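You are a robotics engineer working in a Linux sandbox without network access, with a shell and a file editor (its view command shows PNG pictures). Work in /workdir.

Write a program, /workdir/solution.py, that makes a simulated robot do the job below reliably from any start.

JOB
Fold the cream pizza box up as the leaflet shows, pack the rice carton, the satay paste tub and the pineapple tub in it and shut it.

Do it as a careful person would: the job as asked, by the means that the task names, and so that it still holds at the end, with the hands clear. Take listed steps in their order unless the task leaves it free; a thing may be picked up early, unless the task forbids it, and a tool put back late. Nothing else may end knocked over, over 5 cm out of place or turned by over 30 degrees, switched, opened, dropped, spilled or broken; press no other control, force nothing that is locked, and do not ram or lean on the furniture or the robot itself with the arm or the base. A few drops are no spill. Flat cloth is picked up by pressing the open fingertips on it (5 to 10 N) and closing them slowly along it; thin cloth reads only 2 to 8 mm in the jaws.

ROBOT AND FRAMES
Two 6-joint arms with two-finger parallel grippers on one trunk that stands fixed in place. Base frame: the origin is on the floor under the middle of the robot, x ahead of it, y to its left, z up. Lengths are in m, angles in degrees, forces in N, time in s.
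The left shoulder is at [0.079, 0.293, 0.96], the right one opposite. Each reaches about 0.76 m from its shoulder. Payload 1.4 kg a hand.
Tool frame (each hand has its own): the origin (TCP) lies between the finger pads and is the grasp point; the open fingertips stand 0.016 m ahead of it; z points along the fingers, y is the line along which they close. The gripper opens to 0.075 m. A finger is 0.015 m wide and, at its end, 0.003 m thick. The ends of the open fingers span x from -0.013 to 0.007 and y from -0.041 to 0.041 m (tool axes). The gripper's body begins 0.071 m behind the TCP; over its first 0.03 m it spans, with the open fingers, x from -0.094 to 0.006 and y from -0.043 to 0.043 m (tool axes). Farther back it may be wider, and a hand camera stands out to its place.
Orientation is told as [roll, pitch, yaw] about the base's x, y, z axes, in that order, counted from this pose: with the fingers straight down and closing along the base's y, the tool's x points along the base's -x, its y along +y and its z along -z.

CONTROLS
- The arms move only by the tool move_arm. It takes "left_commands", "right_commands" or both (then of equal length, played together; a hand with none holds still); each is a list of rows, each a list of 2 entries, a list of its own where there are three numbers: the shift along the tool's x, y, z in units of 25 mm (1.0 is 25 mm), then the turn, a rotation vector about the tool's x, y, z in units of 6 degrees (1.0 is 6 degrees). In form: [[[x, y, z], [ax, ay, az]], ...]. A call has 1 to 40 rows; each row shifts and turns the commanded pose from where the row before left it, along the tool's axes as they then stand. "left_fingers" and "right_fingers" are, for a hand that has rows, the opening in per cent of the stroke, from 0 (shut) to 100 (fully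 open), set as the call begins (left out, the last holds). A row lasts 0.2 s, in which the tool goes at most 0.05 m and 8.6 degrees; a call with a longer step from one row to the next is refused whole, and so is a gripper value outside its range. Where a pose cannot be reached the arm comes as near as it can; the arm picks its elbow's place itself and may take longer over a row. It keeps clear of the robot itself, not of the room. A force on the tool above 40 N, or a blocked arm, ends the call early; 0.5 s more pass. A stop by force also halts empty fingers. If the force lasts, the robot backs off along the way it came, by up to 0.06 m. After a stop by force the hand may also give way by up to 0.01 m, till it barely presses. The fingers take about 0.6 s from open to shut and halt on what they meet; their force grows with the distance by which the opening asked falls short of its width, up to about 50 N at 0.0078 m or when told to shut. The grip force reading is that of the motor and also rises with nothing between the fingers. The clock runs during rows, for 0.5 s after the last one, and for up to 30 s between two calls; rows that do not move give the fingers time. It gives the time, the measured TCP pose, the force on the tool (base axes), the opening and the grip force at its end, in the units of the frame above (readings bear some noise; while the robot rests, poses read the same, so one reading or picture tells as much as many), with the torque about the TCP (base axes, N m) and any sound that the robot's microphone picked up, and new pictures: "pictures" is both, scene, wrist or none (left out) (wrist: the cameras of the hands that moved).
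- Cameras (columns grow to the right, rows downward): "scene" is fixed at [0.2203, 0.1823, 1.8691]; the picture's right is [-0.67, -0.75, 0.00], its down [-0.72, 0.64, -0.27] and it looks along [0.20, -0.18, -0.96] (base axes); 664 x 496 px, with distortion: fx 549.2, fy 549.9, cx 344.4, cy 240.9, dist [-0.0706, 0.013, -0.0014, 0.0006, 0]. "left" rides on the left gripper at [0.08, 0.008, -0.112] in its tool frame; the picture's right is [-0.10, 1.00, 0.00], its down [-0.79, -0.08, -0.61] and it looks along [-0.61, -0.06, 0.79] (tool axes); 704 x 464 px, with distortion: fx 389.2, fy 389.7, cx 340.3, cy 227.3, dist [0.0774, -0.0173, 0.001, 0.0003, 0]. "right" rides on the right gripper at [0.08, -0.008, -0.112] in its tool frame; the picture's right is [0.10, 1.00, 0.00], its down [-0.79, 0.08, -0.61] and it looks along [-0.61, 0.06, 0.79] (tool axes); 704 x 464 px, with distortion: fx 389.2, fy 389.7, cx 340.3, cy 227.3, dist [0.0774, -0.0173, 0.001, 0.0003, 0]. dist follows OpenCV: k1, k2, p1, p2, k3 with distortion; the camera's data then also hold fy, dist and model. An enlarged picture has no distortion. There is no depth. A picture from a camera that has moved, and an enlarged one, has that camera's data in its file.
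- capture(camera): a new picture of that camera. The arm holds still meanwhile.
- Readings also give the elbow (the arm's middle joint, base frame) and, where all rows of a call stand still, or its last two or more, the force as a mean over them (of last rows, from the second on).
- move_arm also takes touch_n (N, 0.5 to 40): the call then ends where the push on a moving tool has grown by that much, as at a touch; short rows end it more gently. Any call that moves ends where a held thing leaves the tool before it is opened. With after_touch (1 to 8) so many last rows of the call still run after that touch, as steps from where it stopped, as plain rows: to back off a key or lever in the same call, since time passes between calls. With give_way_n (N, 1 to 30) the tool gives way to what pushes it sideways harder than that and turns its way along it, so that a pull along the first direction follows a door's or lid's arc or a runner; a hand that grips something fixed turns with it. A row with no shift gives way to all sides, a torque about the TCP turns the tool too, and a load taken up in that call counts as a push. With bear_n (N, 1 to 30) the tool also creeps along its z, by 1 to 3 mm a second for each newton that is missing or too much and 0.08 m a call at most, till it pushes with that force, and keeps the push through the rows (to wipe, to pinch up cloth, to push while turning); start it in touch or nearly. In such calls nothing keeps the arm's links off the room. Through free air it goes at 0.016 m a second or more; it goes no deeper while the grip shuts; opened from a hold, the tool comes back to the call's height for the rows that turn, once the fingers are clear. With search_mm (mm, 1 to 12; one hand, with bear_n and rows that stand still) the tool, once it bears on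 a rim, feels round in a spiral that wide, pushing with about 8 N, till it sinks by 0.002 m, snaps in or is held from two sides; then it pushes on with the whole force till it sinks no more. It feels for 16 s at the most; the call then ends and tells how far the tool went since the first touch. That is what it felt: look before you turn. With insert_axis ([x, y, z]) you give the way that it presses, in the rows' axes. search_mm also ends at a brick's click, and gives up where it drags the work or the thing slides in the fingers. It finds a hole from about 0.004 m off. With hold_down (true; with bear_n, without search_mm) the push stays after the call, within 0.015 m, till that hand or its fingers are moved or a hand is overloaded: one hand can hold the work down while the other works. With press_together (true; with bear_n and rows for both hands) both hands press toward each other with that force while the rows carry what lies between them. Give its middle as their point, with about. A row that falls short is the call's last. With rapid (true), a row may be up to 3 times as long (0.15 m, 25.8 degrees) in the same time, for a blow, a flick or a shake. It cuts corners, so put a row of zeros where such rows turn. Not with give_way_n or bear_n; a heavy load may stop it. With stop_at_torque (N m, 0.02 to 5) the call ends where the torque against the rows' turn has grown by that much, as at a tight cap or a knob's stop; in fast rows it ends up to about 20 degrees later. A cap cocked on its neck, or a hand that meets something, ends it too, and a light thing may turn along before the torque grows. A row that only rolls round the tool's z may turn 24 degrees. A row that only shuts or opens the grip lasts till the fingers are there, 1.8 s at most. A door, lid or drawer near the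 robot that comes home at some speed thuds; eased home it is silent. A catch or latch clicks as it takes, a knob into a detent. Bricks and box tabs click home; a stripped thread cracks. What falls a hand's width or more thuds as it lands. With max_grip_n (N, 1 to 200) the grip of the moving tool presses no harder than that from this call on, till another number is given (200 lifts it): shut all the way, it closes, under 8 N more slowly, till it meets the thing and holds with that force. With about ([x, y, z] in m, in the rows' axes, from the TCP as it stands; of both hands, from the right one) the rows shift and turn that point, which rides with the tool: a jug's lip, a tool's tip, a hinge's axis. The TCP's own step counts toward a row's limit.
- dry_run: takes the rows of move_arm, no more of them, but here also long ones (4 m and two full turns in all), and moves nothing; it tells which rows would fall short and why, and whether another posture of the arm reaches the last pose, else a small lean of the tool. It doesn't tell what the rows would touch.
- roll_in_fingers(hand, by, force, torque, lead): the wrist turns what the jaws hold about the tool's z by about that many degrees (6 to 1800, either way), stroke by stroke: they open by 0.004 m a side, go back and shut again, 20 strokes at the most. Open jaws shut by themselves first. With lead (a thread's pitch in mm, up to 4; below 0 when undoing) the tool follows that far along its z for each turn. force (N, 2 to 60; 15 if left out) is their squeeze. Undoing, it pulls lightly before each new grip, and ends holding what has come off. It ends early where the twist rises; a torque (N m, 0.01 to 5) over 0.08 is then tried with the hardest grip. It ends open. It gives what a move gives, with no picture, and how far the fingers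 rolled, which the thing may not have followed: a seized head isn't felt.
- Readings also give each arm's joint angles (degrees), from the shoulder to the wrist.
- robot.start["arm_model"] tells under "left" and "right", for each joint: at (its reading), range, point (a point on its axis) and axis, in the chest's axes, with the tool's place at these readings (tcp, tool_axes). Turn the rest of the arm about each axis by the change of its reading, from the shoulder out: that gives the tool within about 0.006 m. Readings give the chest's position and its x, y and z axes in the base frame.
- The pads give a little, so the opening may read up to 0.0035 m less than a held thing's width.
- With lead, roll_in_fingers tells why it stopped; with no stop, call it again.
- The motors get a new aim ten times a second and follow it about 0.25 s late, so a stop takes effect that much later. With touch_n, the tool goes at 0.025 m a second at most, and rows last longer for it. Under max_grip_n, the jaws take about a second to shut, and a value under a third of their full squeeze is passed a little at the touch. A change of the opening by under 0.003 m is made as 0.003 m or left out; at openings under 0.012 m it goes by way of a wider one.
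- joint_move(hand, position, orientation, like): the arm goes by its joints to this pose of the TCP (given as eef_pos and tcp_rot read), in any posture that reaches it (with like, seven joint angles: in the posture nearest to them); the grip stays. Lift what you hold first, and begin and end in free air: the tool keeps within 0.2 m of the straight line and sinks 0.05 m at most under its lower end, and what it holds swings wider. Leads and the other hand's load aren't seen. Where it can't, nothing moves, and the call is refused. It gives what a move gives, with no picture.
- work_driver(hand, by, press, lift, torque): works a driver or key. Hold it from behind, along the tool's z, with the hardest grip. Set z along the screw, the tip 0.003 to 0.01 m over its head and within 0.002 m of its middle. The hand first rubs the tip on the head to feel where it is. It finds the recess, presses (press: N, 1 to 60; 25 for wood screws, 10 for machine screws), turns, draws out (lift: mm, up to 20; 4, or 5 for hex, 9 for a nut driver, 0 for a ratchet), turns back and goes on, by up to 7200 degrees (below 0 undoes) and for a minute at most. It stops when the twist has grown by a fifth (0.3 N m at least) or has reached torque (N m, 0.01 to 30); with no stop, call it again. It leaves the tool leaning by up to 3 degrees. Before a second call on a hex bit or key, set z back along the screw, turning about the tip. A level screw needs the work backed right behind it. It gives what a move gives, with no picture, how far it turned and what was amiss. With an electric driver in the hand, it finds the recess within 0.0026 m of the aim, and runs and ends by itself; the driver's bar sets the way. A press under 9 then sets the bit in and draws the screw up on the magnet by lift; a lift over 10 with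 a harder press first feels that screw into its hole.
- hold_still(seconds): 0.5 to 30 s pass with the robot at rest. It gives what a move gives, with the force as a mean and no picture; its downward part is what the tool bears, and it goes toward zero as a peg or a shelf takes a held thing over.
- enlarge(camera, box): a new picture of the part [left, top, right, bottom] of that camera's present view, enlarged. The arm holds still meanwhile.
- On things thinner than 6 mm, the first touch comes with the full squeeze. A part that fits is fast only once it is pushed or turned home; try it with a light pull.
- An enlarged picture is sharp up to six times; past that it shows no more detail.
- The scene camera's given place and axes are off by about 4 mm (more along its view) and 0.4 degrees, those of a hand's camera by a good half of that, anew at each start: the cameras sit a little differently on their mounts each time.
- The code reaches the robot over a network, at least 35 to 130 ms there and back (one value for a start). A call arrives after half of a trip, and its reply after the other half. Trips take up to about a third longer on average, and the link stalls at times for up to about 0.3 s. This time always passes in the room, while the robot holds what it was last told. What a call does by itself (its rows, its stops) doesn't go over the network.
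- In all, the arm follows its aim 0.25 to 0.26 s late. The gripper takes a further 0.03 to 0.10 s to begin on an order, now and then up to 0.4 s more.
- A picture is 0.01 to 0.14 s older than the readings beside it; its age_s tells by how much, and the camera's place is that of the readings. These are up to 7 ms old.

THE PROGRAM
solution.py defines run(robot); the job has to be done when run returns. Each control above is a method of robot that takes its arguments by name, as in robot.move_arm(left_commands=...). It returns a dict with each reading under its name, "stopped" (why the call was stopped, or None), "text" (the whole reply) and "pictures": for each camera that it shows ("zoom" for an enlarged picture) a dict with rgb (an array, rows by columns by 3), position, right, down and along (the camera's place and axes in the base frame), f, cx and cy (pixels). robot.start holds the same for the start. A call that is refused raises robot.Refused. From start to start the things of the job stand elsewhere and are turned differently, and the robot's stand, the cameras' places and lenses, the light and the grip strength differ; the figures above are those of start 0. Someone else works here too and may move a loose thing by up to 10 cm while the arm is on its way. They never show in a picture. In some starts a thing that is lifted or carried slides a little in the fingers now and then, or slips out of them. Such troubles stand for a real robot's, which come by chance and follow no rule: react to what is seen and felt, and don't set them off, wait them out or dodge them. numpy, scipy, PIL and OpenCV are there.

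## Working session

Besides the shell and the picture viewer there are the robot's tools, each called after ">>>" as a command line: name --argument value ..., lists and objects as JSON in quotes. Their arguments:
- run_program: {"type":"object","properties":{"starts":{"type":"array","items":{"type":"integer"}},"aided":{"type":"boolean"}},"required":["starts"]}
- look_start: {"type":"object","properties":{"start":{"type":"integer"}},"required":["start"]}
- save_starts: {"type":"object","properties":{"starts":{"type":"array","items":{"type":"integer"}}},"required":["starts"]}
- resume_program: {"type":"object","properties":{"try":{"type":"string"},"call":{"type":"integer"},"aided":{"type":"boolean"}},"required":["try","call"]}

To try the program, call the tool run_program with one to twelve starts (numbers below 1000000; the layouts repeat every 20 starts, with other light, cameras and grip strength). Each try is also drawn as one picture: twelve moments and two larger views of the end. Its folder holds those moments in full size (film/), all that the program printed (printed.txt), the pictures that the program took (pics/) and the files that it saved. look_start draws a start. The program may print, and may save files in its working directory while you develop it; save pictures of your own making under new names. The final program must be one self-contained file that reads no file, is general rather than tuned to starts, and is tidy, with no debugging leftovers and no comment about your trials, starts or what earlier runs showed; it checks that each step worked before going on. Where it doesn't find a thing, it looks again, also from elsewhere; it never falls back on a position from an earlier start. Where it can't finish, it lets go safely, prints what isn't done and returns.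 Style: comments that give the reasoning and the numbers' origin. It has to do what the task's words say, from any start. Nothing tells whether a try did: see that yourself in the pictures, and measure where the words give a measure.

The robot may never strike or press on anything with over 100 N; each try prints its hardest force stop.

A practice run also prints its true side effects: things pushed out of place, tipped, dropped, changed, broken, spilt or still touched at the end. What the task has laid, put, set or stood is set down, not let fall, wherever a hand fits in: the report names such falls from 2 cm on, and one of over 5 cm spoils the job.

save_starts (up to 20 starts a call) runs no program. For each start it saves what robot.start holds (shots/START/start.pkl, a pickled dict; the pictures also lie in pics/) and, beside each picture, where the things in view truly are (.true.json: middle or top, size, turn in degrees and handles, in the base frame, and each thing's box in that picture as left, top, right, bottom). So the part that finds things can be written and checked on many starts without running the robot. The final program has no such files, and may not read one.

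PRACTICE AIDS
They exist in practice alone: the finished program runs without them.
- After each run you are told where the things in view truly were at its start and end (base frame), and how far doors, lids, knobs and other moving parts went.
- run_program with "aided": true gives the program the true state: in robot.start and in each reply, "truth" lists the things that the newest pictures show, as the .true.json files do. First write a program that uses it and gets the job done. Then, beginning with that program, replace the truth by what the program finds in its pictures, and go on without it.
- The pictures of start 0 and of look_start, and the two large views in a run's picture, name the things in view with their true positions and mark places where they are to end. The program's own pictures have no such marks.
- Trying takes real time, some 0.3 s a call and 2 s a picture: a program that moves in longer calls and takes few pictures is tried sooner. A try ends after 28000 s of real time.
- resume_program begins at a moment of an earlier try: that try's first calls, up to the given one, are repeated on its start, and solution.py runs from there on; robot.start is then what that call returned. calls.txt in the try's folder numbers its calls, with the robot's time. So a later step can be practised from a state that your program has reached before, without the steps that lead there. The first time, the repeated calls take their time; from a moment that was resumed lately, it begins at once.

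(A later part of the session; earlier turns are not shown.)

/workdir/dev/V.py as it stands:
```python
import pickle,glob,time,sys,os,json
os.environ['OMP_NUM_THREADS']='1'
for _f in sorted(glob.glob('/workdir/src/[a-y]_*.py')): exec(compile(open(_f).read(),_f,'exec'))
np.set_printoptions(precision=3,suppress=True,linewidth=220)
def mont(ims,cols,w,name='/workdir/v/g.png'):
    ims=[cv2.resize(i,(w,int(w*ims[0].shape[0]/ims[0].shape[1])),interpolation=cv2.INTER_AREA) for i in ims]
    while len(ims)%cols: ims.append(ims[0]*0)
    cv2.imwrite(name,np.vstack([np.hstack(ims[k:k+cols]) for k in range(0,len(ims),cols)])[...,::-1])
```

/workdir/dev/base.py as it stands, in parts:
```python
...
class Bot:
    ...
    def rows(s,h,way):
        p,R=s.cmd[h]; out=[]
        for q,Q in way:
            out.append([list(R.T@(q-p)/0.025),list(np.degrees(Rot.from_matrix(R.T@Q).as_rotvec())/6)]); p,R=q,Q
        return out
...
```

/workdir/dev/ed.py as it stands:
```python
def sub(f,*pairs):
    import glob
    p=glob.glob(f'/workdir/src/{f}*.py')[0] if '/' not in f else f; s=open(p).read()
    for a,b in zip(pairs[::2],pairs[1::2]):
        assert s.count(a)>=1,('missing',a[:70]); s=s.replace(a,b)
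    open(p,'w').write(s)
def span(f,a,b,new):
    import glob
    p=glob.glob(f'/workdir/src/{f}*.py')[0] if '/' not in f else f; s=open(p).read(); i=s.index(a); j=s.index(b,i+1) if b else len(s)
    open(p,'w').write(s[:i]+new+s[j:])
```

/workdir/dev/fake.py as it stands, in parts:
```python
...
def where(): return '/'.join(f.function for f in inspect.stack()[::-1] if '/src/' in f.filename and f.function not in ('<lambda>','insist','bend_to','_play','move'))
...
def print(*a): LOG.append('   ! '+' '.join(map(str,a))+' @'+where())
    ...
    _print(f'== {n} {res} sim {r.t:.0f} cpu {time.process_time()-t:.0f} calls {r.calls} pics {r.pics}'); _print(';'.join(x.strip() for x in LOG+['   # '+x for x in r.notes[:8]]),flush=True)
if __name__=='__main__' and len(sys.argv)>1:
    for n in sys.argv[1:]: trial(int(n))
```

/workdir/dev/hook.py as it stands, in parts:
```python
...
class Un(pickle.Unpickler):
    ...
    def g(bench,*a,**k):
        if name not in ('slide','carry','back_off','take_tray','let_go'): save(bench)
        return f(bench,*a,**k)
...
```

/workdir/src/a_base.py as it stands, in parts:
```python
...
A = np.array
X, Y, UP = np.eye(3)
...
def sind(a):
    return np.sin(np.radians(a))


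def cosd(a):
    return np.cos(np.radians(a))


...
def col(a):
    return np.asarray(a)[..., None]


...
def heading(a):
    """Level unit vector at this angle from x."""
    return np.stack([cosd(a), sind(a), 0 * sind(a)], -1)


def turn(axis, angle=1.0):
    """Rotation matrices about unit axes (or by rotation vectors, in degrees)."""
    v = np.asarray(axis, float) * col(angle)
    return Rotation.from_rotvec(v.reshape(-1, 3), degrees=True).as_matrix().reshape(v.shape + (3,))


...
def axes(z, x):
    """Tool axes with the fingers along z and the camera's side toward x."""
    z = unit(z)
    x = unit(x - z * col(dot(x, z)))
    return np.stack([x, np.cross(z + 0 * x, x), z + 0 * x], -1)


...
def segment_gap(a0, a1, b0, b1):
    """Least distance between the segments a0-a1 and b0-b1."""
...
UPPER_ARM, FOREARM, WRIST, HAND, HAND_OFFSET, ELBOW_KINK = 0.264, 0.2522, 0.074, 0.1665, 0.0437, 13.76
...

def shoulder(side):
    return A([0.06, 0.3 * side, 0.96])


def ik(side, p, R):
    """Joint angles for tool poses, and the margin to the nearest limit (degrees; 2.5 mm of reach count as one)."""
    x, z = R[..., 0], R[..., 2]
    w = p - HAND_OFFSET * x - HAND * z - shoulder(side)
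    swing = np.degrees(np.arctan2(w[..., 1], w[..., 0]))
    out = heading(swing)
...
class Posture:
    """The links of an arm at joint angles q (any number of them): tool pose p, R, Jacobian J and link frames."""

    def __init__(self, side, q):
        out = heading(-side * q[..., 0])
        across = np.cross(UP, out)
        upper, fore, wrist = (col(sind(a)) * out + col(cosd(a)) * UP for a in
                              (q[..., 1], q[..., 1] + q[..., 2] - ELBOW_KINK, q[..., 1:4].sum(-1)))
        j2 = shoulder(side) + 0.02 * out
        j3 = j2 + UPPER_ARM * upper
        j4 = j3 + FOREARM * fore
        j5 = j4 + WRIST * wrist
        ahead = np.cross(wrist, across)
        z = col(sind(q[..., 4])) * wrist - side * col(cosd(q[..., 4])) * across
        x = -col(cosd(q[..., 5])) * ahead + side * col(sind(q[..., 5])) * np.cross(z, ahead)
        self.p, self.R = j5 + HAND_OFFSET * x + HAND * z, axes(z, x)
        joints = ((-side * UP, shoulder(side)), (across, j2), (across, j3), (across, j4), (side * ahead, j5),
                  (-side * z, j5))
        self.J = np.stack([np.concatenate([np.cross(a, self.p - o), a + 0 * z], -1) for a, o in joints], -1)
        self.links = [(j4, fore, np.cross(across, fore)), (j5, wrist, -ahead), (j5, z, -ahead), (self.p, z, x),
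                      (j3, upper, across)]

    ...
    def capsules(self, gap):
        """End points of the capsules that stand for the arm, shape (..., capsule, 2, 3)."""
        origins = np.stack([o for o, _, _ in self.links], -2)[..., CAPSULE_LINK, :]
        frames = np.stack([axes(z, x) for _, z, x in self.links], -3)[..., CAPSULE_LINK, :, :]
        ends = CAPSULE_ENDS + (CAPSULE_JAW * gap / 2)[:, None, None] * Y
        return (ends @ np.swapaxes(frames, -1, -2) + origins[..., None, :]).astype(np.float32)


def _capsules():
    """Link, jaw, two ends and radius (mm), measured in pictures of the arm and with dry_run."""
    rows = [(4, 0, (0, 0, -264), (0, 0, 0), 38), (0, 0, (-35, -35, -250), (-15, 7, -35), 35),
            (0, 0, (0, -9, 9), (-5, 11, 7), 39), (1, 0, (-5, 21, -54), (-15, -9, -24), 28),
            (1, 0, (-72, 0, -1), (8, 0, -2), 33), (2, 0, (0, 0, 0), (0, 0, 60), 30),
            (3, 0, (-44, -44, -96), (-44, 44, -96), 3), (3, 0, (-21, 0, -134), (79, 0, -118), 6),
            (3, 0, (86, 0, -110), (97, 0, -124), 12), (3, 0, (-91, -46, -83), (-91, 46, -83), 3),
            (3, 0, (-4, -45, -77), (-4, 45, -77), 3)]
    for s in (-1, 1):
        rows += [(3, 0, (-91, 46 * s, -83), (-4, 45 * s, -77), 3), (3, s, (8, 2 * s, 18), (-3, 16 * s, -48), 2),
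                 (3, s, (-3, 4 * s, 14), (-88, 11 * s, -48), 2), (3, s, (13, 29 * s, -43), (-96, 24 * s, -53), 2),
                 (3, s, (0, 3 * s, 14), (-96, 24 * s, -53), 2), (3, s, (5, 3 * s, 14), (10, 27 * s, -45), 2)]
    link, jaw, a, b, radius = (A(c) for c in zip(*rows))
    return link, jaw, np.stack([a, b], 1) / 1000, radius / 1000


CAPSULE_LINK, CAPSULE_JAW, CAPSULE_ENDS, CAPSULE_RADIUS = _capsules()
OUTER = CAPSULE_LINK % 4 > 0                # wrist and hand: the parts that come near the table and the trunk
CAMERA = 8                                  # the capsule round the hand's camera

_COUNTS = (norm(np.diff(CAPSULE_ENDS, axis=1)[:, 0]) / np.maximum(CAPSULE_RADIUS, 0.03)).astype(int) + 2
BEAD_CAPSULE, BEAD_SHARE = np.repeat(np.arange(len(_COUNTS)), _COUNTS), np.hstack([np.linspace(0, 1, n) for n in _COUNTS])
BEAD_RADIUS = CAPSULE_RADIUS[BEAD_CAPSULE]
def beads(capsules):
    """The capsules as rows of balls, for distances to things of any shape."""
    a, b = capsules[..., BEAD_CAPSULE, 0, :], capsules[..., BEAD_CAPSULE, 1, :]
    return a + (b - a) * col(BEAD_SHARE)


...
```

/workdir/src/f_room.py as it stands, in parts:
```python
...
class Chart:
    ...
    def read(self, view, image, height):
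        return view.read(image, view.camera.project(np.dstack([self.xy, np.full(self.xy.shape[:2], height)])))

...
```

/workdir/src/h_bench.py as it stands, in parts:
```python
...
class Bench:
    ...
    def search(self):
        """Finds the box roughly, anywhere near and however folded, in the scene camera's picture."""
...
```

>>> run_program --starts '[0]' --aided true

```text
start 0: the program ran to its end; ended at 141 s after 907 calls; force stops 0; side effects: none; picture: runs/097_start0/film.png
truly, at the start (base frame, m): cream pizza box middle [0.525, 0.201, 0.742], turned 5.0 degrees; rice carton middle [0.539, -0.101, 0.764], turned -34.0 degrees; cream pizza box inside top [0.525, 0.203, 0.743], turned 5.0 degrees; satay paste tub middle [0.441, -0.244, 0.765], turned -34.0 degrees; pineapple tub middle [0.489, -0.174, 0.765], turned -34.0 degrees; cream pizza box left side middle [0.422, 0.191, 0.742], turned to -0.0 degrees (shut 90.0, open 0.0); cream pizza box left front ear middle [0.432, 0.08, 0.742], turned to 0.0 degrees (shut 90.0, open 0.0); cream pizza box left back ear middle [0.412, 0.3, 0.742], turned to -0.0 degrees (shut 90.0, open 0.0); cream pizza box front wall middle [0.535, 0.092, 0.742], turned to -0.0 degrees (shut 90.0, open 0.0); cream pizza box back wall middle [0.515, 0.31, 0.742], turned to -0.0 degrees (shut 90.0, open 0.0); cream pizza box wall top middle [0.538, 0.066, 0.742], turned to 0.0 degrees (shut 90.0, open 0.0); cream pizza box left lid wing middle [0.411, 0.408, 0.741], turned to 0.0 degrees (shut 90.0, open 0.0); cream pizza box inner wall middle [0.54, 0.041, 0.742], turned to 0.0 degrees (shut 90.0, open 0.0); cream pizza box lid middle [0.506, 0.413, 0.741], turned to 0.0 degrees (shut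 90.0, open 0.0); cream pizza box right side middle [0.629, 0.211, 0.742], turned to -0.0 degrees (shut 90.0, open 0.0); cream pizza box right front ear middle [0.639, 0.099, 0.742], turned to 0.0 degrees (shut 90.0, open 0.0)
truly, at the end (base frame, m): cream pizza box middle [0.525, 0.201, 0.742], turned 5.0 degrees; rice carton middle [0.539, -0.101, 0.764], turned -34.0 degrees; cream pizza box inside top [0.525, 0.203, 0.743], turned 5.0 degrees; satay paste tub middle [0.441, -0.244, 0.765], turned -34.0 degrees; pineapple tub middle [0.489, -0.174, 0.765], turned -34.0 degrees; cream pizza box left back ear middle [0.412, 0.3, 0.742], turned to -0.0 degrees (shut 90.0, open 0.0); cream pizza box left lid wing middle [0.411, 0.408, 0.741], turned to 0.0 degrees (shut 90.0, open 0.0); cream pizza box left side middle [0.422, 0.191, 0.742], turned to -0.0 degrees (shut 90.0, open 0.0); cream pizza box back wall middle [0.515, 0.31, 0.742], turned to -0.0 degrees (shut 90.0, open 0.0); rice kit board middle [0.489, -0.174, 0.744], turned -34.0 degrees; cream pizza box lid middle [0.506, 0.413, 0.741], turned to 0.0 degrees (shut 90.0, open 0.0); cream pizza box left front ear middle [0.432, 0.08, 0.742], turned to 0.0 degrees (shut 90.0, open 0.0); cream pizza box lid flap middle [0.496, 0.512, 0.741], turned to -0.0 degrees (shut 90.0, open 0.0); cream pizza box right back ear middle [0.619, 0.319, 0.742], turned to -0.0 degrees (shut 90.0, open 0.0); cream pizza box right lid wing middle [0.599, 0.425, 0.741], turned to 0.0 degrees (shut 90.0, open 0.0); cream pizza box front wall middle [0.535, 0.092, 0.742], turned to -0.0 degrees (shut 90.0, open 0.0)
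truly, parts that move: cream pizza box left side turns from 90 (shut) to 0 (open) degrees: -0 at the start, -0 to -0 on the way, -0 at the end; cream pizza box left front ear turns from 90 (shut) to 0 (open) degrees: 0 at the start, 0 to 0 on the way, 0 at the end; cream pizza box left back ear turns from 90 (shut) to 0 (open) degrees: -0 at the start, -0 to -0 on the way, -0 at the end; cream pizza box front wall turns from 90 (shut) to 0 (open) degrees: -0 at the start, -0 to -0 on the way, -0 at the end; cream pizza box back wall turns from 90 (shut) to 0 (open) degrees: -0 at the start, -0 to -0 on the way, -0 at the end; cream pizza box wall top turns from 90 (shut) to 0 (open) degrees: 0 at the start, 0 to 0 on the way, 0 at the end; cream pizza box left lid wing turns from 90 (shut) to 0 (open) degrees: 0 at the start, 0 to 0 on the way, 0 at the end; cream pizza box inner wall turns from 90 (shut) to 0 (open) degrees: 0 at the start, 0 to 0 on the way, 0 at the end
```

```bash
cd /workdir && python3 -c "
import pickle
o=pickle.load(open('runs/097_start0/meet.pkl','rb')); print(len(o))
for x in o[:5]: print(x['mover'],x['text'][:600]); print()
"
```

```text
903
0 left hand would fall short: row 13, 14, 15, 16, 17, 18, 19, 20, 21, 22, 23, 24, 25, 26, 27, 28 (row 13: the arm would meet the other arm; short by 0.004 m and 0.0 degrees; another posture of the arm reaches the last pose)

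0 left hand would fall short: row 15, 16, 17, 18, 19, 20, 21, 22, 23, 24, 25, 26, 27, 28 (row 15: the arm would meet the other arm; short by 0.008 m and 0.0 degrees; another posture of the arm reaches the last pose)

0 left hand would fall short: row 19, 20, 21, 22, 23, 24, 25, 26, 27, 28 (row 19: the arm would meet the other arm; short by 0.004 m and 0.0 degrees; another posture of the arm reaches the last pose)

1 right hand would fall short: row 18, 19, 20, 21, 22, 23, 24, 25, 26, 27, 28 (row 18: the arm would meet the other arm; short by 0.006 m and 0.0 degrees; another posture of the arm reaches the last pose)

0 left hand would fall short: row 17, 18, 19, 20, 21, 22, 23, 24, 25, 26, 27, 28 (row 17: the arm would meet the other arm; short by 0.008 m and 0.0 degrees; another posture of the arm reaches the last pose)
```

```bash
cd /workdir && cat > /tmp/m4.py <<'E'
exec(open('/workdir/dev/R.py').read())
np.set_printoptions(precision=0,suppress=True,linewidth=220)
o=pickle.load(open('/workdir/runs/097_start0/meet.pkl','rb')); rows=[]; other=0
for x in o:
    m=re.search(r'(left|right) hand would fall short: row (\d+)[^(]*\(row \d+: the arm would meet the other arm; short by ([\d.]+)',x['text'])
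    if m and int(m.group(2))>2 and m.group(1)==('left','right')[x['mover']] and x['text'].count('fall short')==1:
        s=int(m.group(2))-2-float(m.group(3))/.006; hit=True
    elif 'short' not in x['text'] and 'refused' not in x['text']: s=26; hit=False
    else: other+=1; continue
    at=lambda s: A([np.interp(s,np.arange(27),c) for c in x['path'].T])
    q=[x['ql'],x['qr']]
    for t in ([s]+list(np.arange(s-3,0,-4))):
        q[x['mover']]=at(t); rows.append((hit and t==s,*q))
print(len(rows),other,sum(r[0] for r in rows))
hit=A([r[0] for r in rows]); QL,QR=A([r[1] for r in rows]),A([r[2] for r in rows]); pickle.dump((hit,QL,QR),open('/tmp/meet2.pkl','wb'))
a,b=Posture(1,QL).capsules(.04),Posture(-1,QR).capsules(.04)
d=(segment_gap(a[:,:,None,0],a[:,:,None,1],b[:,None,:,0],b[:,None,:,1])-CAPSULE_RADIUS[:,None]-CAPSULE_RADIUS).reshape(len(a),-1); k=d.argmin(1); g=d.min(1)*1000; n=len(CAPSULE_RADIUS)
pr=np.sort(np.minimum(np.c_[k//n,k%n],6),1)
print('all',np.percentile(g[hit],[0,5,25,50,75,95,100]))
for p in np.unique(pr[hit],axis=0):
    s=hit&(pr==p).all(1); print(p,s.sum(),np.percentile(g[s],[0,10,50,90,100]))
E
python3 /tmp/m4.py
```

```text
3890 16 879
all [-38. -10.  -5.  -1.   4.  12.  70.]
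[0 2] 1 [18. 18. 18. 18. 18.]
[0 4] 7 [ 7.  8. 12. 32. 42.]
[0 6] 3 [-5. -2.  8. 41. 49.]
[1 1] 2 [33. 34. 36. 38. 38.]
[1 2] 6 [-11.  -6.   1.   9.  15.]
[1 4] 71 [-22. -10.   3.  16.  28.]
[1 6] 56 [-17. -10.   1.  19.  70.]
[2 3] 2 [-1. -1. -1. -1. -0.]
[2 4] 74 [-9. -3.  3.  7. 10.]
[2 6] 130 [-12.  -7.  -2.   5.  38.]
[3 4] 20 [-4. -2.  1.  5. 13.]
[3 6] 17 [-11.  -6.  -1.   4.   8.]
[4 4] 77 [-13.  -8.  -1.   8.  15.]
[4 5] 7 [-5. -5.  2. 12. 13.]
[4 6] 363 [-15.  -9.  -3.   6.  15.]
[5 6] 11 [-38. -25.  -9.  -6.  -5.]
[6 6] 32 [-5. -5. -2.  2.  7.]
```

```bash
cd /workdir && cat > /tmp/m5.py <<'E'
exec(open('/workdir/dev/R.py').read())
np.set_printoptions(precision=0,suppress=True,linewidth=220)
hit,QL,QR=pickle.load(open('/tmp/meet2.pkl','rb')); keep=hit|(np.arange(len(hit))%2==0); hit,QL,QR=hit[keep],QL[keep],QR[keep]
PL,PR=Posture(1,QL),Posture(-1,QR); a,b=PL.capsules(.04)[:,6:],PR.capsules(.04)[:,6:]; rh=CAPSULE_RADIUS[6:]
def gp(a,b,ra,rb): return (segment_gap(a[:,:,None,0],a[:,:,None,1],b[:,None,:,0],b[:,None,:,1])-ra[:,None]-rb).min((1,2))
hh=gp(a,b,rh,rh)
FR=[[(o.astype('f4'),axes(z,x).astype('f4')) for o,z,x in P.links] for P in (PL,PR)]
def cap(k,link,v,mirror):
    o,F=FR[k][link]; e=v[:6].reshape(2,3)*[1,-1 if mirror and k else 1,1]/1000
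    return (o[:,None]+e.astype('f4')@np.swapaxes(F,1,2))[:,None]
def model(links,V,mirror):
    L,R=([cap(k,l,v,mirror) for l,v in zip(links,V)] for k in (0,1)); r=V[:,6]/1000; L,R=np.concatenate(L,1),np.concatenate(R,1)
    return L,R,r
def hand(L,R,r,i): return np.minimum(gp(L[:,i:i+1],b,r[i:i+1],rh),gp(R[:,i:i+1],a,r[i:i+1],rh))
def fit(links,V0,mirror,its=14):
    V=V0.copy(); n=len(V)
    def res(g,V): e=g*1000; e=np.where(hit,e,np.minimum(e,0)); return np.r_[e*np.where(e>0,1.5,1),(V-V0).ravel()*.25]
    def full(V):
        L,R,r=model(links,V,mirror); H=A([hand(L,R,r,i) for i in range(n)]); return np.min([hh,H.min(0),gp(L,R,r,r)],0),H
    lam=1
    g,H=full(V); f=res(g,V)
    for it in range(its):
        J=[]
        for i in range(n):
            rest=np.min([hh,np.delete(H,i,0).min(0)],0)
            for j in range(7):
                W=V.copy(); W[i,j]+=.5; L,R,r=model(links,W,mirror); J.append((res(np.min([rest,hand(L,R,r,i),gp(L,R,r,r)],0),W)-f)/.5)
        J=A(J).T
        for _ in range(6):
            W=V-np.linalg.solve(J.T@J+lam*np.eye(J.shape[1]),J.T@f).reshape(V.shape); g2,H2=full(W); f2=res(g2,W)
            if f2@f2<f@f: V,g,H,f=W,g2,H2,f2; lam/=3; break
            lam*=5
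    print('mirror',mirror,'cost',round(f@f),np.percentile(g[hit]*1000,[0,1,5,25,50,75,95,99,100])); return V,g
V0=np.c_[CAPSULE_ENDS[:6].reshape(6,6)*1000,CAPSULE_RADIUS[:6]*1000]; links=list(CAPSULE_LINK[:6])
if __name__=='__main__':
  for mirror in (0,1):
    V,g=fit(links,V0,mirror,8); print(V)
E
time python3 /tmp/m5.py
```

```text
mirror 0 cost 43835 [-22. -15. -11.  -6.  -2.   2.   7.  12.  23.]
[[ -19.   23. -259.   28.  -10.   51.   56.]
 [ -52.  -55. -226.  -23.   16.  -57.   34.]
 [  -3.   -1.   -5.    5.    0.    4.   49.]
 [ -10.   10.  -62.   -5.   -1.  -25.   37.]
 [ -70.    0.   -5.    4.   -0.  -22.   35.]
 [  -3.  -31.   17.   15.    2.   47.    8.]]
mirror 1 cost 37651 [-21. -15. -11.  -6.  -2.   1.   6.  10.  13.]
[[  50.    1. -256.    8.  -10.   -1.   58.]
 [ -45.  -41. -223.  -22.   29.  -67.   44.]
 [  -5.   -3.   -7.    5.   -3.    7.   47.]
 [  -5.   21.  -54.  -12.  -17.  -18.   20.]
 [ -70.    0.   -3.  -22.    9.  -43.   35.]
 [  18.  -24.  -13.  -10.  -33.   42.    4.]]
real	0m17.490s
user	0m17.219s
sys	0m0.064s
```

```bash
cd /workdir && cat > /tmp/m6.py <<'E'
__name__='x'; exec(open('/tmp/m5.py').read())
g=np.min([hh]+[hand(*model(links,V0,0),i) for i in range(6)]+[gp(*model(links,V0,0)[:2],V0[:,6]/1000,V0[:,6]/1000)],0)
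CL,CR=PL.capsules(.04),PR.capsules(.04)
for i in np.flatnonzero(hit&(g>.016)):
    best=[]
    for k,(own,oth) in enumerate(((CL,CR),(CR,CL))):
        B=beads(oth[i]); 
        for c in (0,1):
            d=segment_gap(B,B,own[i,c,0],own[i,c,1])-BEAD_RADIUS-CAPSULE_RADIUS[c]; j=d.argmin(); o,F=FR[k][0]; o2,F2=FR[k][4]
            best.append((d[j],'LR'[k],c,BEAD_CAPSULE[j],(B[j]-o[i])@F[i]*1000,BEAD_RADIUS[j]*1000))
    x=min(best,key=lambda x:x[0])
    if x[0]<g[i]+.01: print(round(g[i]*1000),*x[1:],end=' | ')
E
python3 /tmp/m6.py
```

```text
20 R 1 4 [ -87.   50. -140.] 33.0 | 38 R 1 1 [-124.  -50. -117.] 35.0 | 25 R 0 4 [ -22.   89. -281.] 33.0 | 27 L 1 4 [ -66. -119. -212.] 33.0 | 49 R 0 20 [   1.   88. -239.] 2.0 | 26 R 0 4 [  65.   56. -206.] 33.0 | 38 R 1 1 [  50.   76. -138.] 35.0 | 23 L 1 4 [ -53. -115. -198.] 33.0 | 27 R 1 4 [ -25.   83. -143.] 33.0 | 28 R 1 20 [ -13.   60. -102.] 2.0 | 23 L 1 4 [ -41. -116. -190.] 33.0 | 42 R 0 4 [ -53.   97. -273.] 33.0 | 70 R 1 21 [ -55.   81. -197.] 2.0 | 19 L 1 15 [ -51.  -73. -173.] 2.0 | 33 R 1 1 [-108.  -62.  -96.] 35.0 | 18 L 0 2 [  45.  -92. -249.] 39.0 | 16 L 1 14 [-57. -45. -92.] 2.0 | 28 L 1 15 [ -67.  -56. -109.] 2.0 | 17 L 1 20 [  14.  -50. -122.] 2.0 | 60 R 1 21 [  47.   47. -163.] 2.0 | 22 L 1 4 [ -55. -102. -148.] 33.0 | 28 R 1 4 [ -96.   50. -152.] 33.0 | 29 L 1 14 [-57.  58. -31.] 2.0 | 19 L 1 21 [ -26.  -80. -193.] 2.0 | 
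```

```bash
cd /workdir && cat > /tmp/m7.py <<'E'
__name__='x'; exec(open('/tmp/m5.py').read())
V1=V0.copy(); V1[0]=[0,0,-264,0,0,0,45]; V1[1]=[-35,-35,-230,-20,0,-60,38]
for ex,ls in (([[-30,-30,-240,-45,-40,-170,40]],[0]),([[0,-45,-252,0,30,-252,42],[-40,20,-200,-30,25,-60,30]],[0,0]),([[0,-45,-252,0,30,-252,42],[-40,20,-200,-30,25,-60,30],[-50,0,0,-50,0,-30,30]],[0,0,1])):
    V,g=fit(links+ls,np.vstack([V1,ex]),1,12); print(V)
E
time python3 /tmp/m7.py
```

```text
mirror 1 cost 30444 [-15. -12. -10.  -5.  -2.   1.   6.   9.  13.]
[[  28.   -2. -263.   12.   -6.    0.   55.]
 [ -62.   19. -221.   -9.   10.  -46.   45.]
 [  -4.   -5.   -3.   10.   -2.   11.   45.]
 [  -5.   21.  -54.  -11.  -19.  -26.   19.]
 [ -71.    0.   -4.  -17.    9.  -39.   35.]
 [  10.  -14.   -9.  -10.  -16.   34.   16.]
 [ -47.  -34. -229.  -44.  -36. -207.   48.]]
mirror 1 cost 25762 [-15. -11.  -9.  -5.  -2.   1.   5.   9.  13.]
[[   3.    2. -264.    8.    7.   -0.   41.]
 [ -47.  -57. -217.  -28.   26. -107.   32.]
 [  -8.    3.  -27.    2.   -5.    5.   46.]
 [  -2.   15.  -54.  -12.   -5.  -19.   32.]
 [ -71.   -1.    2.  -67.    3.  -22.   32.]
 [  14.  -19.  -11.   -3.  -24.   28.   10.]
 [ -14.  -31. -210.   28.   25. -247.   41.]
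 [ -62.   10. -209.  -12.   14.  -63.   45.]]
mirror 1 cost 24294 [-13. -12.  -9.  -4.  -2.   1.   5.   9.  15.]
[[   3.    2. -264.    8.    7.   -0.   41.]
 [ -50.  -58. -219.   -9.   46.  -72.   31.]
 [  -5.    1.  -23.    2.   -4.    4.   46.]
 [  -5.   21.  -54.  -10.  -20.  -26.   20.]
 [ -75.   -3.    5.    6.    8.  -12.   29.]
 [   5.  -23.   -5.    3.    9.   46.   12.]
 [  -9.  -41. -221.    0.   30. -252.   30.]
 [ -65.   13. -206.  -12.   13.  -56.   43.]
 [ -51.    4.  -25.  -68.    3.  -22.   33.]]
real	1m10.209s
user	1m10.066s
sys	0m0.084s
```

```bash
cd /workdir && sed -i 's/np.where(e>0,1.5,1),(V-V0).ravel()\*.25/np.where(e>0,2.5,1),((V-V0)*col(PRI)).ravel()/' /tmp/m5.py && cat > /tmp/m7.py <<'E'
__name__='x'; exec(open('/tmp/m5.py').read())
V1=V0.copy(); V1[0]=[3,2,-264,8,7,0,41]; V1[1]=[-62,10,-209,-12,14,-63,45]
PRI=A([1,.5,1.5,2,1.5,4,.5,.5])
V,g=fit(links+[0,0],np.vstack([V1,[[-47,-57,-217,-28,26,-107,32],[-14,-31,-210,28,25,-247,41]]]),1,12); print(V)
E
python3 /tmp/m7.py; grep -n 'CAMERA\|CAPSULE_LINK\|OUTER' src/*.py | grep -v '^src/a_base' | cut -c1-150
```

```text
mirror 1 cost 50660 [-33. -15. -12.  -7.  -3.  -0.   4.   7.  12.]
[[   3.    2. -264.    8.    6.    0.   40.]
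 [ -64.   21. -218.  -10.    9.  -43.   46.]
 [  -2.   -6.    0.    1.    5.    6.   46.]
 [  -5.   21.  -54.  -12.  -10.  -28.   28.]
 [ -71.    1.   -5.    0.   10.   -8.   37.]
 [   0.   -5.   -1.   -1.    1.   56.   26.]
 [ -49.  -52. -216.  -26.   27. -117.   37.]
 [ -14.  -31. -207.   26.   25. -249.   40.]]
src/h_bench.py:105:                       zip(posture.capsules(gap), CAPSULE_RADIUS, CAPSULE_LINK) if link != 3 and each is not arm]
```

```bash
cd /workdir && cp -r src bak/src_097 && python3 - <<'E'
exec(open('dev/ed.py').read())
import re,glob
sub('a_',
"""def shoulder(side):
    return A([0.06, 0.3 * side, 0.96])


def ik(side, p, R):
    \"\"\"Joint angles for tool poses, and the margin to the nearest limit (degrees; 2.5 mm of reach count as one).\"\"\"
    x, z = R[..., 0], R[..., 2]
    w = p - HAND_OFFSET * x - HAND * z - shoulder(side)
""","""class Foot:
    \"\"\"Where an arm stands: as its readings have it, or off by so many mm along x, y, z and degrees about x, y.\"\"\"

    def __init__(self, side, errors=np.zeros(5)):
        self.side, self.shoulder = side, A([0.06, 0.3 * side, 0.96]) + errors[:3] / 1000
        self.R = turn([*errors[3:], 0])


def ik(foot, p, R):
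    \"\"\"Joint angles for tool poses, and the margin to the nearest limit (degrees; 2.5 mm of reach count as one).\"\"\"
    side, x, z = foot.side, R[..., 0] @ foot.R, R[..., 2] @ foot.R
    w = (p - foot.shoulder) @ foot.R - HAND_OFFSET * x - HAND * z
""",
"""    def __init__(self, side, q):
        out = heading(-side * q[..., 0])
        across = np.cross(UP, out)
        upper, fore, wrist = (col(sind(a)) * out + col(cosd(a)) * UP for a in""","""    def __init__(self, foot, q):
        self.side = side = foot.side
        out, up = heading(-side * q[..., 0]) @ foot.R.T, foot.R[:, 2]
        across = np.cross(up, out)
        upper, fore, wrist = (col(sind(a)) * out + col(cosd(a)) * up for a in""",
"j2 = shoulder(side) + 0.02 * out","j2 = foot.shoulder + 0.02 * out",
"((-side * UP, shoulder(side)), (across, j2)","((-side * up, foot.shoulder), (across, j2)",
"ends = CAPSULE_ENDS + (CAPSULE_JAW * gap / 2)[:, None, None] * Y","ends = (CAPSULE_ENDS + (CAPSULE_JAW * gap / 2)[:, None, None] * Y) * [1, self.side, 1]",
"""    \"\"\"Link, jaw, two ends and radius (mm), measured in pictures of the arm and with dry_run.\"\"\"
    rows = [(4, 0, (0, 0, -264), (0, 0, 0), 38), (0, 0, (-35, -35, -250), (-15, 7, -35), 35),
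            (0, 0, (0, -9, 9), (-5, 11, 7), 39), (1, 0, (-5, 21, -54), (-15, -9, -24), 28),
            (1, 0, (-72, 0, -1), (8, 0, -2), 33), (2, 0, (0, 0, 0), (0, 0, 60), 30),
""","""    \"\"\"Link, jaw, two ends and radius (mm) for the left arm, of which the right is the mirror image; measured in
    pictures of the arm and with dry_run.\"\"\"
    rows = [(4, 0, (3, 2, -264), (8, 6, 0), 40), (0, 0, (-64, 21, -218), (-10, 9, -43), 46),
            (0, 0, (-49, -52, -216), (-26, 27, -117), 37), (0, 0, (-14, -31, -207), (26, 25, -249), 40),
            (0, 0, (-2, -6, 0), (1, 5, 6), 45), (1, 0, (-5, 21, -54), (-12, -10, -28), 28),
            (1, 0, (-72, 0, -3), (4, 5, -5), 35), (2, 0, (0, 0, 0), (0, 0, 60), 29),
""","CAMERA = 8  ","CAMERA = 10 ",
"BEAD_CAPSULE, BEAD_SHARE = np.repeat(np.arange(len(_COUNTS)), _COUNTS), np.hstack([np.linspace(0, 1, n) for n in _COUNTS])",
"BEAD_CAPSULE = np.repeat(np.arange(len(_COUNTS)), _COUNTS)\nBEAD_SHARE = np.hstack([np.linspace(0, 1, n) for n in _COUNTS])")
for f in glob.glob('src/*.py'):
    s=open(f).read()
    s=re.sub(r'\b(ik|Posture|paced)\(((?:self\.arm|way\.arm|self|arm|each))\.side,',r'\1(\2.foot,',s); open(f,'w').write(s)
E
grep -n 'ik(\|Posture(\|paced(\|\.bodies' src/[c-z]*.py | cut -c1-175
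```

```text
src/c_arm.py:36:    return errors[:6] + errors[6:12] * Posture(side, q).torques(-10 * UP, A([-0.044, 0, -0.1]))
src/c_arm.py:71:        q = ik(self.foot, *self.read_pose())[0]
src/c_arm.py:75:        posture = Posture(self.foot, self.joints())
src/c_arm.py:80:        q = A([self.joints(), ik(self.foot, *self.command)[0]])
src/c_arm.py:81:        return Posture(self.foot, q).capsules(self.read('finger_gap'))
src/c_arm.py:88:        q = ik(self.foot, aim.p, aim.R)[0]
src/c_arm.py:89:        q = self.as_read(q) + self.trim + Posture(self.foot, q).pull(aim.force, aim.tip)
src/c_arm.py:90:        posture = Posture(self.foot, np.clip(q, Q_MIN - 1.5, Q_MAX + 1.5))
src/c_arm.py:117:            self.trim = np.clip(self.trim + 0.8 * (ik(self.foot, self.aim.p, self.aim.R)[0] - self.joints()), -2, 2)
src/c_arm.py:124:        q = ik(self.foot, aim.p, aim.R)[0]
src/c_arm.py:125:        posture, trim = Posture(self.foot, q), self.trim + 0.7 * (q - self.joints())
src/c_arm.py:152:        q = np.insert(ik(self.foot, p, R)[0], 2, 0)
src/e_cal.py:26:        self.q = ik(arm.foot, *arm.read_pose())[0] if arm else None
src/e_cal.py:31:        hand = Posture(self.arm.foot, A([self.q, self.q + bend(self.q, self.arm.side, errors)]))
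src/g_route.py:15:        self.other = arm.other.bodies()
src/g_route.py:21:        posture = Posture(self.arm.foot, q)
src/g_route.py:27:        body = 2 * body_gap(Posture(self.arm.foot, self.arm.as_read(q)).capsules(self.opening))
src/g_route.py:28:        sound = abs(ik(self.arm.foot, posture.p, posture.R)[0] - q).max(1) < 1      # not folded back over the shoulder
src/g_route.py:39:        q, margin = ik(self.arm.foot, p, aim.R + 0 * col(p))
src/g_route.py:56:        at = Posture(self.arm.foot, ends)
src/g_route.py:58:        near, margin = ik(self.arm.foot, np.vstack(near), np.tile(at.R, (4, 1, 1)))
src/g_route.py:62:        loose = loose[Posture(self.arm.foot, loose).R[:, 2, 2] < (-0.7 if len(self.load) else -0.2)]
src/g_route.py:83:def paced(side, corners):
src/g_route.py:87:        fine = Posture(side, np.linspace(a, b, 60))
src/g_route.py:91:        taken = Posture(side, a + (b - a) * col(share))
src/g_route.py:103:    a, b = np.moveaxis(Posture(side, ik(side, p, R)[0]).capsules(STROKE)[:, None], -2, 0)
src/h_bench.py:38:            corners = self.route(arm, ik(arm.foot, over.p, over.R)[0], opening, load)
src/h_bench.py:40:                arm.move(*paced(arm.foot, corners)[:-1], over, opening=None if len(load) else opening, step=0.049)
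src/h_bench.py:55:        if not other.busy and arms_gap(way.bodies[:, :, None], other.bodies()).min() < ROOMY:
src/h_bench.py:60:        way.arm.used.append(ik(way.arm.foot, way.aims[0].p, way.aims[0].R)[0])
src/h_bench.py:68:            if last_try or arms_gap(Posture(arm.foot, goal).capsules(opening), space.other).min() > ROOMY:
src/h_bench.py:102:            posture, gap = Posture(each.foot, each.joints()), each.read('finger_gap')
src/h_bench.py:119:        q, margin = ik(arm.foot, p, R)
src/h_bench.py:133:        posture = Posture(arm.foot, q)
src/h_bench.py:142:        middle, arm_beads = points.mean(0), beads(Posture(arm.foot, q).capsules(STROKE))
src/i_ways.py:33:        self.arm, self.opening, self.cost, self.bodies, self.number = arm, opening, cost, bodies, number
src/i_ways.py:55:        q, margin = ik(arm.foot, p, R)
src/i_ways.py:58:        posture = Posture(arm.foot, q[i])
src/i_ways.py:60:        beyond = Posture(arm.foot, pushed)
src/i_ways.py:74:        self.arm, self.opening, self.cost, self.bodies, self.numbers = arm, opening, cost[k], bodies[k], i[k]
src/i_ways.py:79:        return Way(self.arm, self.opening, aims, self.cost[k], self.bodies[k], self.numbers[k])
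src/i_ways.py:89:        last = first.bodies.shape[2] - 1
src/i_ways.py:104:                    gap = np.minimum(gap, arms_gap(second.bodies[left, kind, k], first.bodies[w, kind, j]))
src/j_tray.py:95:    reachable = [ik(arm.foot, frame.at(s * 60, end * 80, 35), R[:, [0, -1]])[1].min(1) > -15 for arm in bench.arms]
src/l_lid.py:40:    q, margin = ik(arm.foot, points - R @ TIP, R)
src/l_lid.py:42:    margin[free] = np.minimum(margin[free], 1000 * body_gap(Posture(arm.foot, arm.as_read(q[free])).capsules(0.02)) + 5)
src/l_lid.py:101:    if (swept.query(beads(bench.left.bodies()[0]))[0] - BEAD_RADIUS).min() < ROOMY:
src/m_pack.py:29:        rolls = [ik(arm.foot, ways.poses[0][:, 0], ways.poses[1][:, 0])[0][:, 5] for ways in (takes, puts)]
src/m_pack.py:181:    options = [(pushes.cost[i] + tucks.cost[j], i, j) for i, push in enumerate(pushes.bodies)
src/m_pack.py:182:               for j, tuck in enumerate(tucks.bodies) if arms_gap(push, tuck[:, 1:2]).min() > 0.005 and
```

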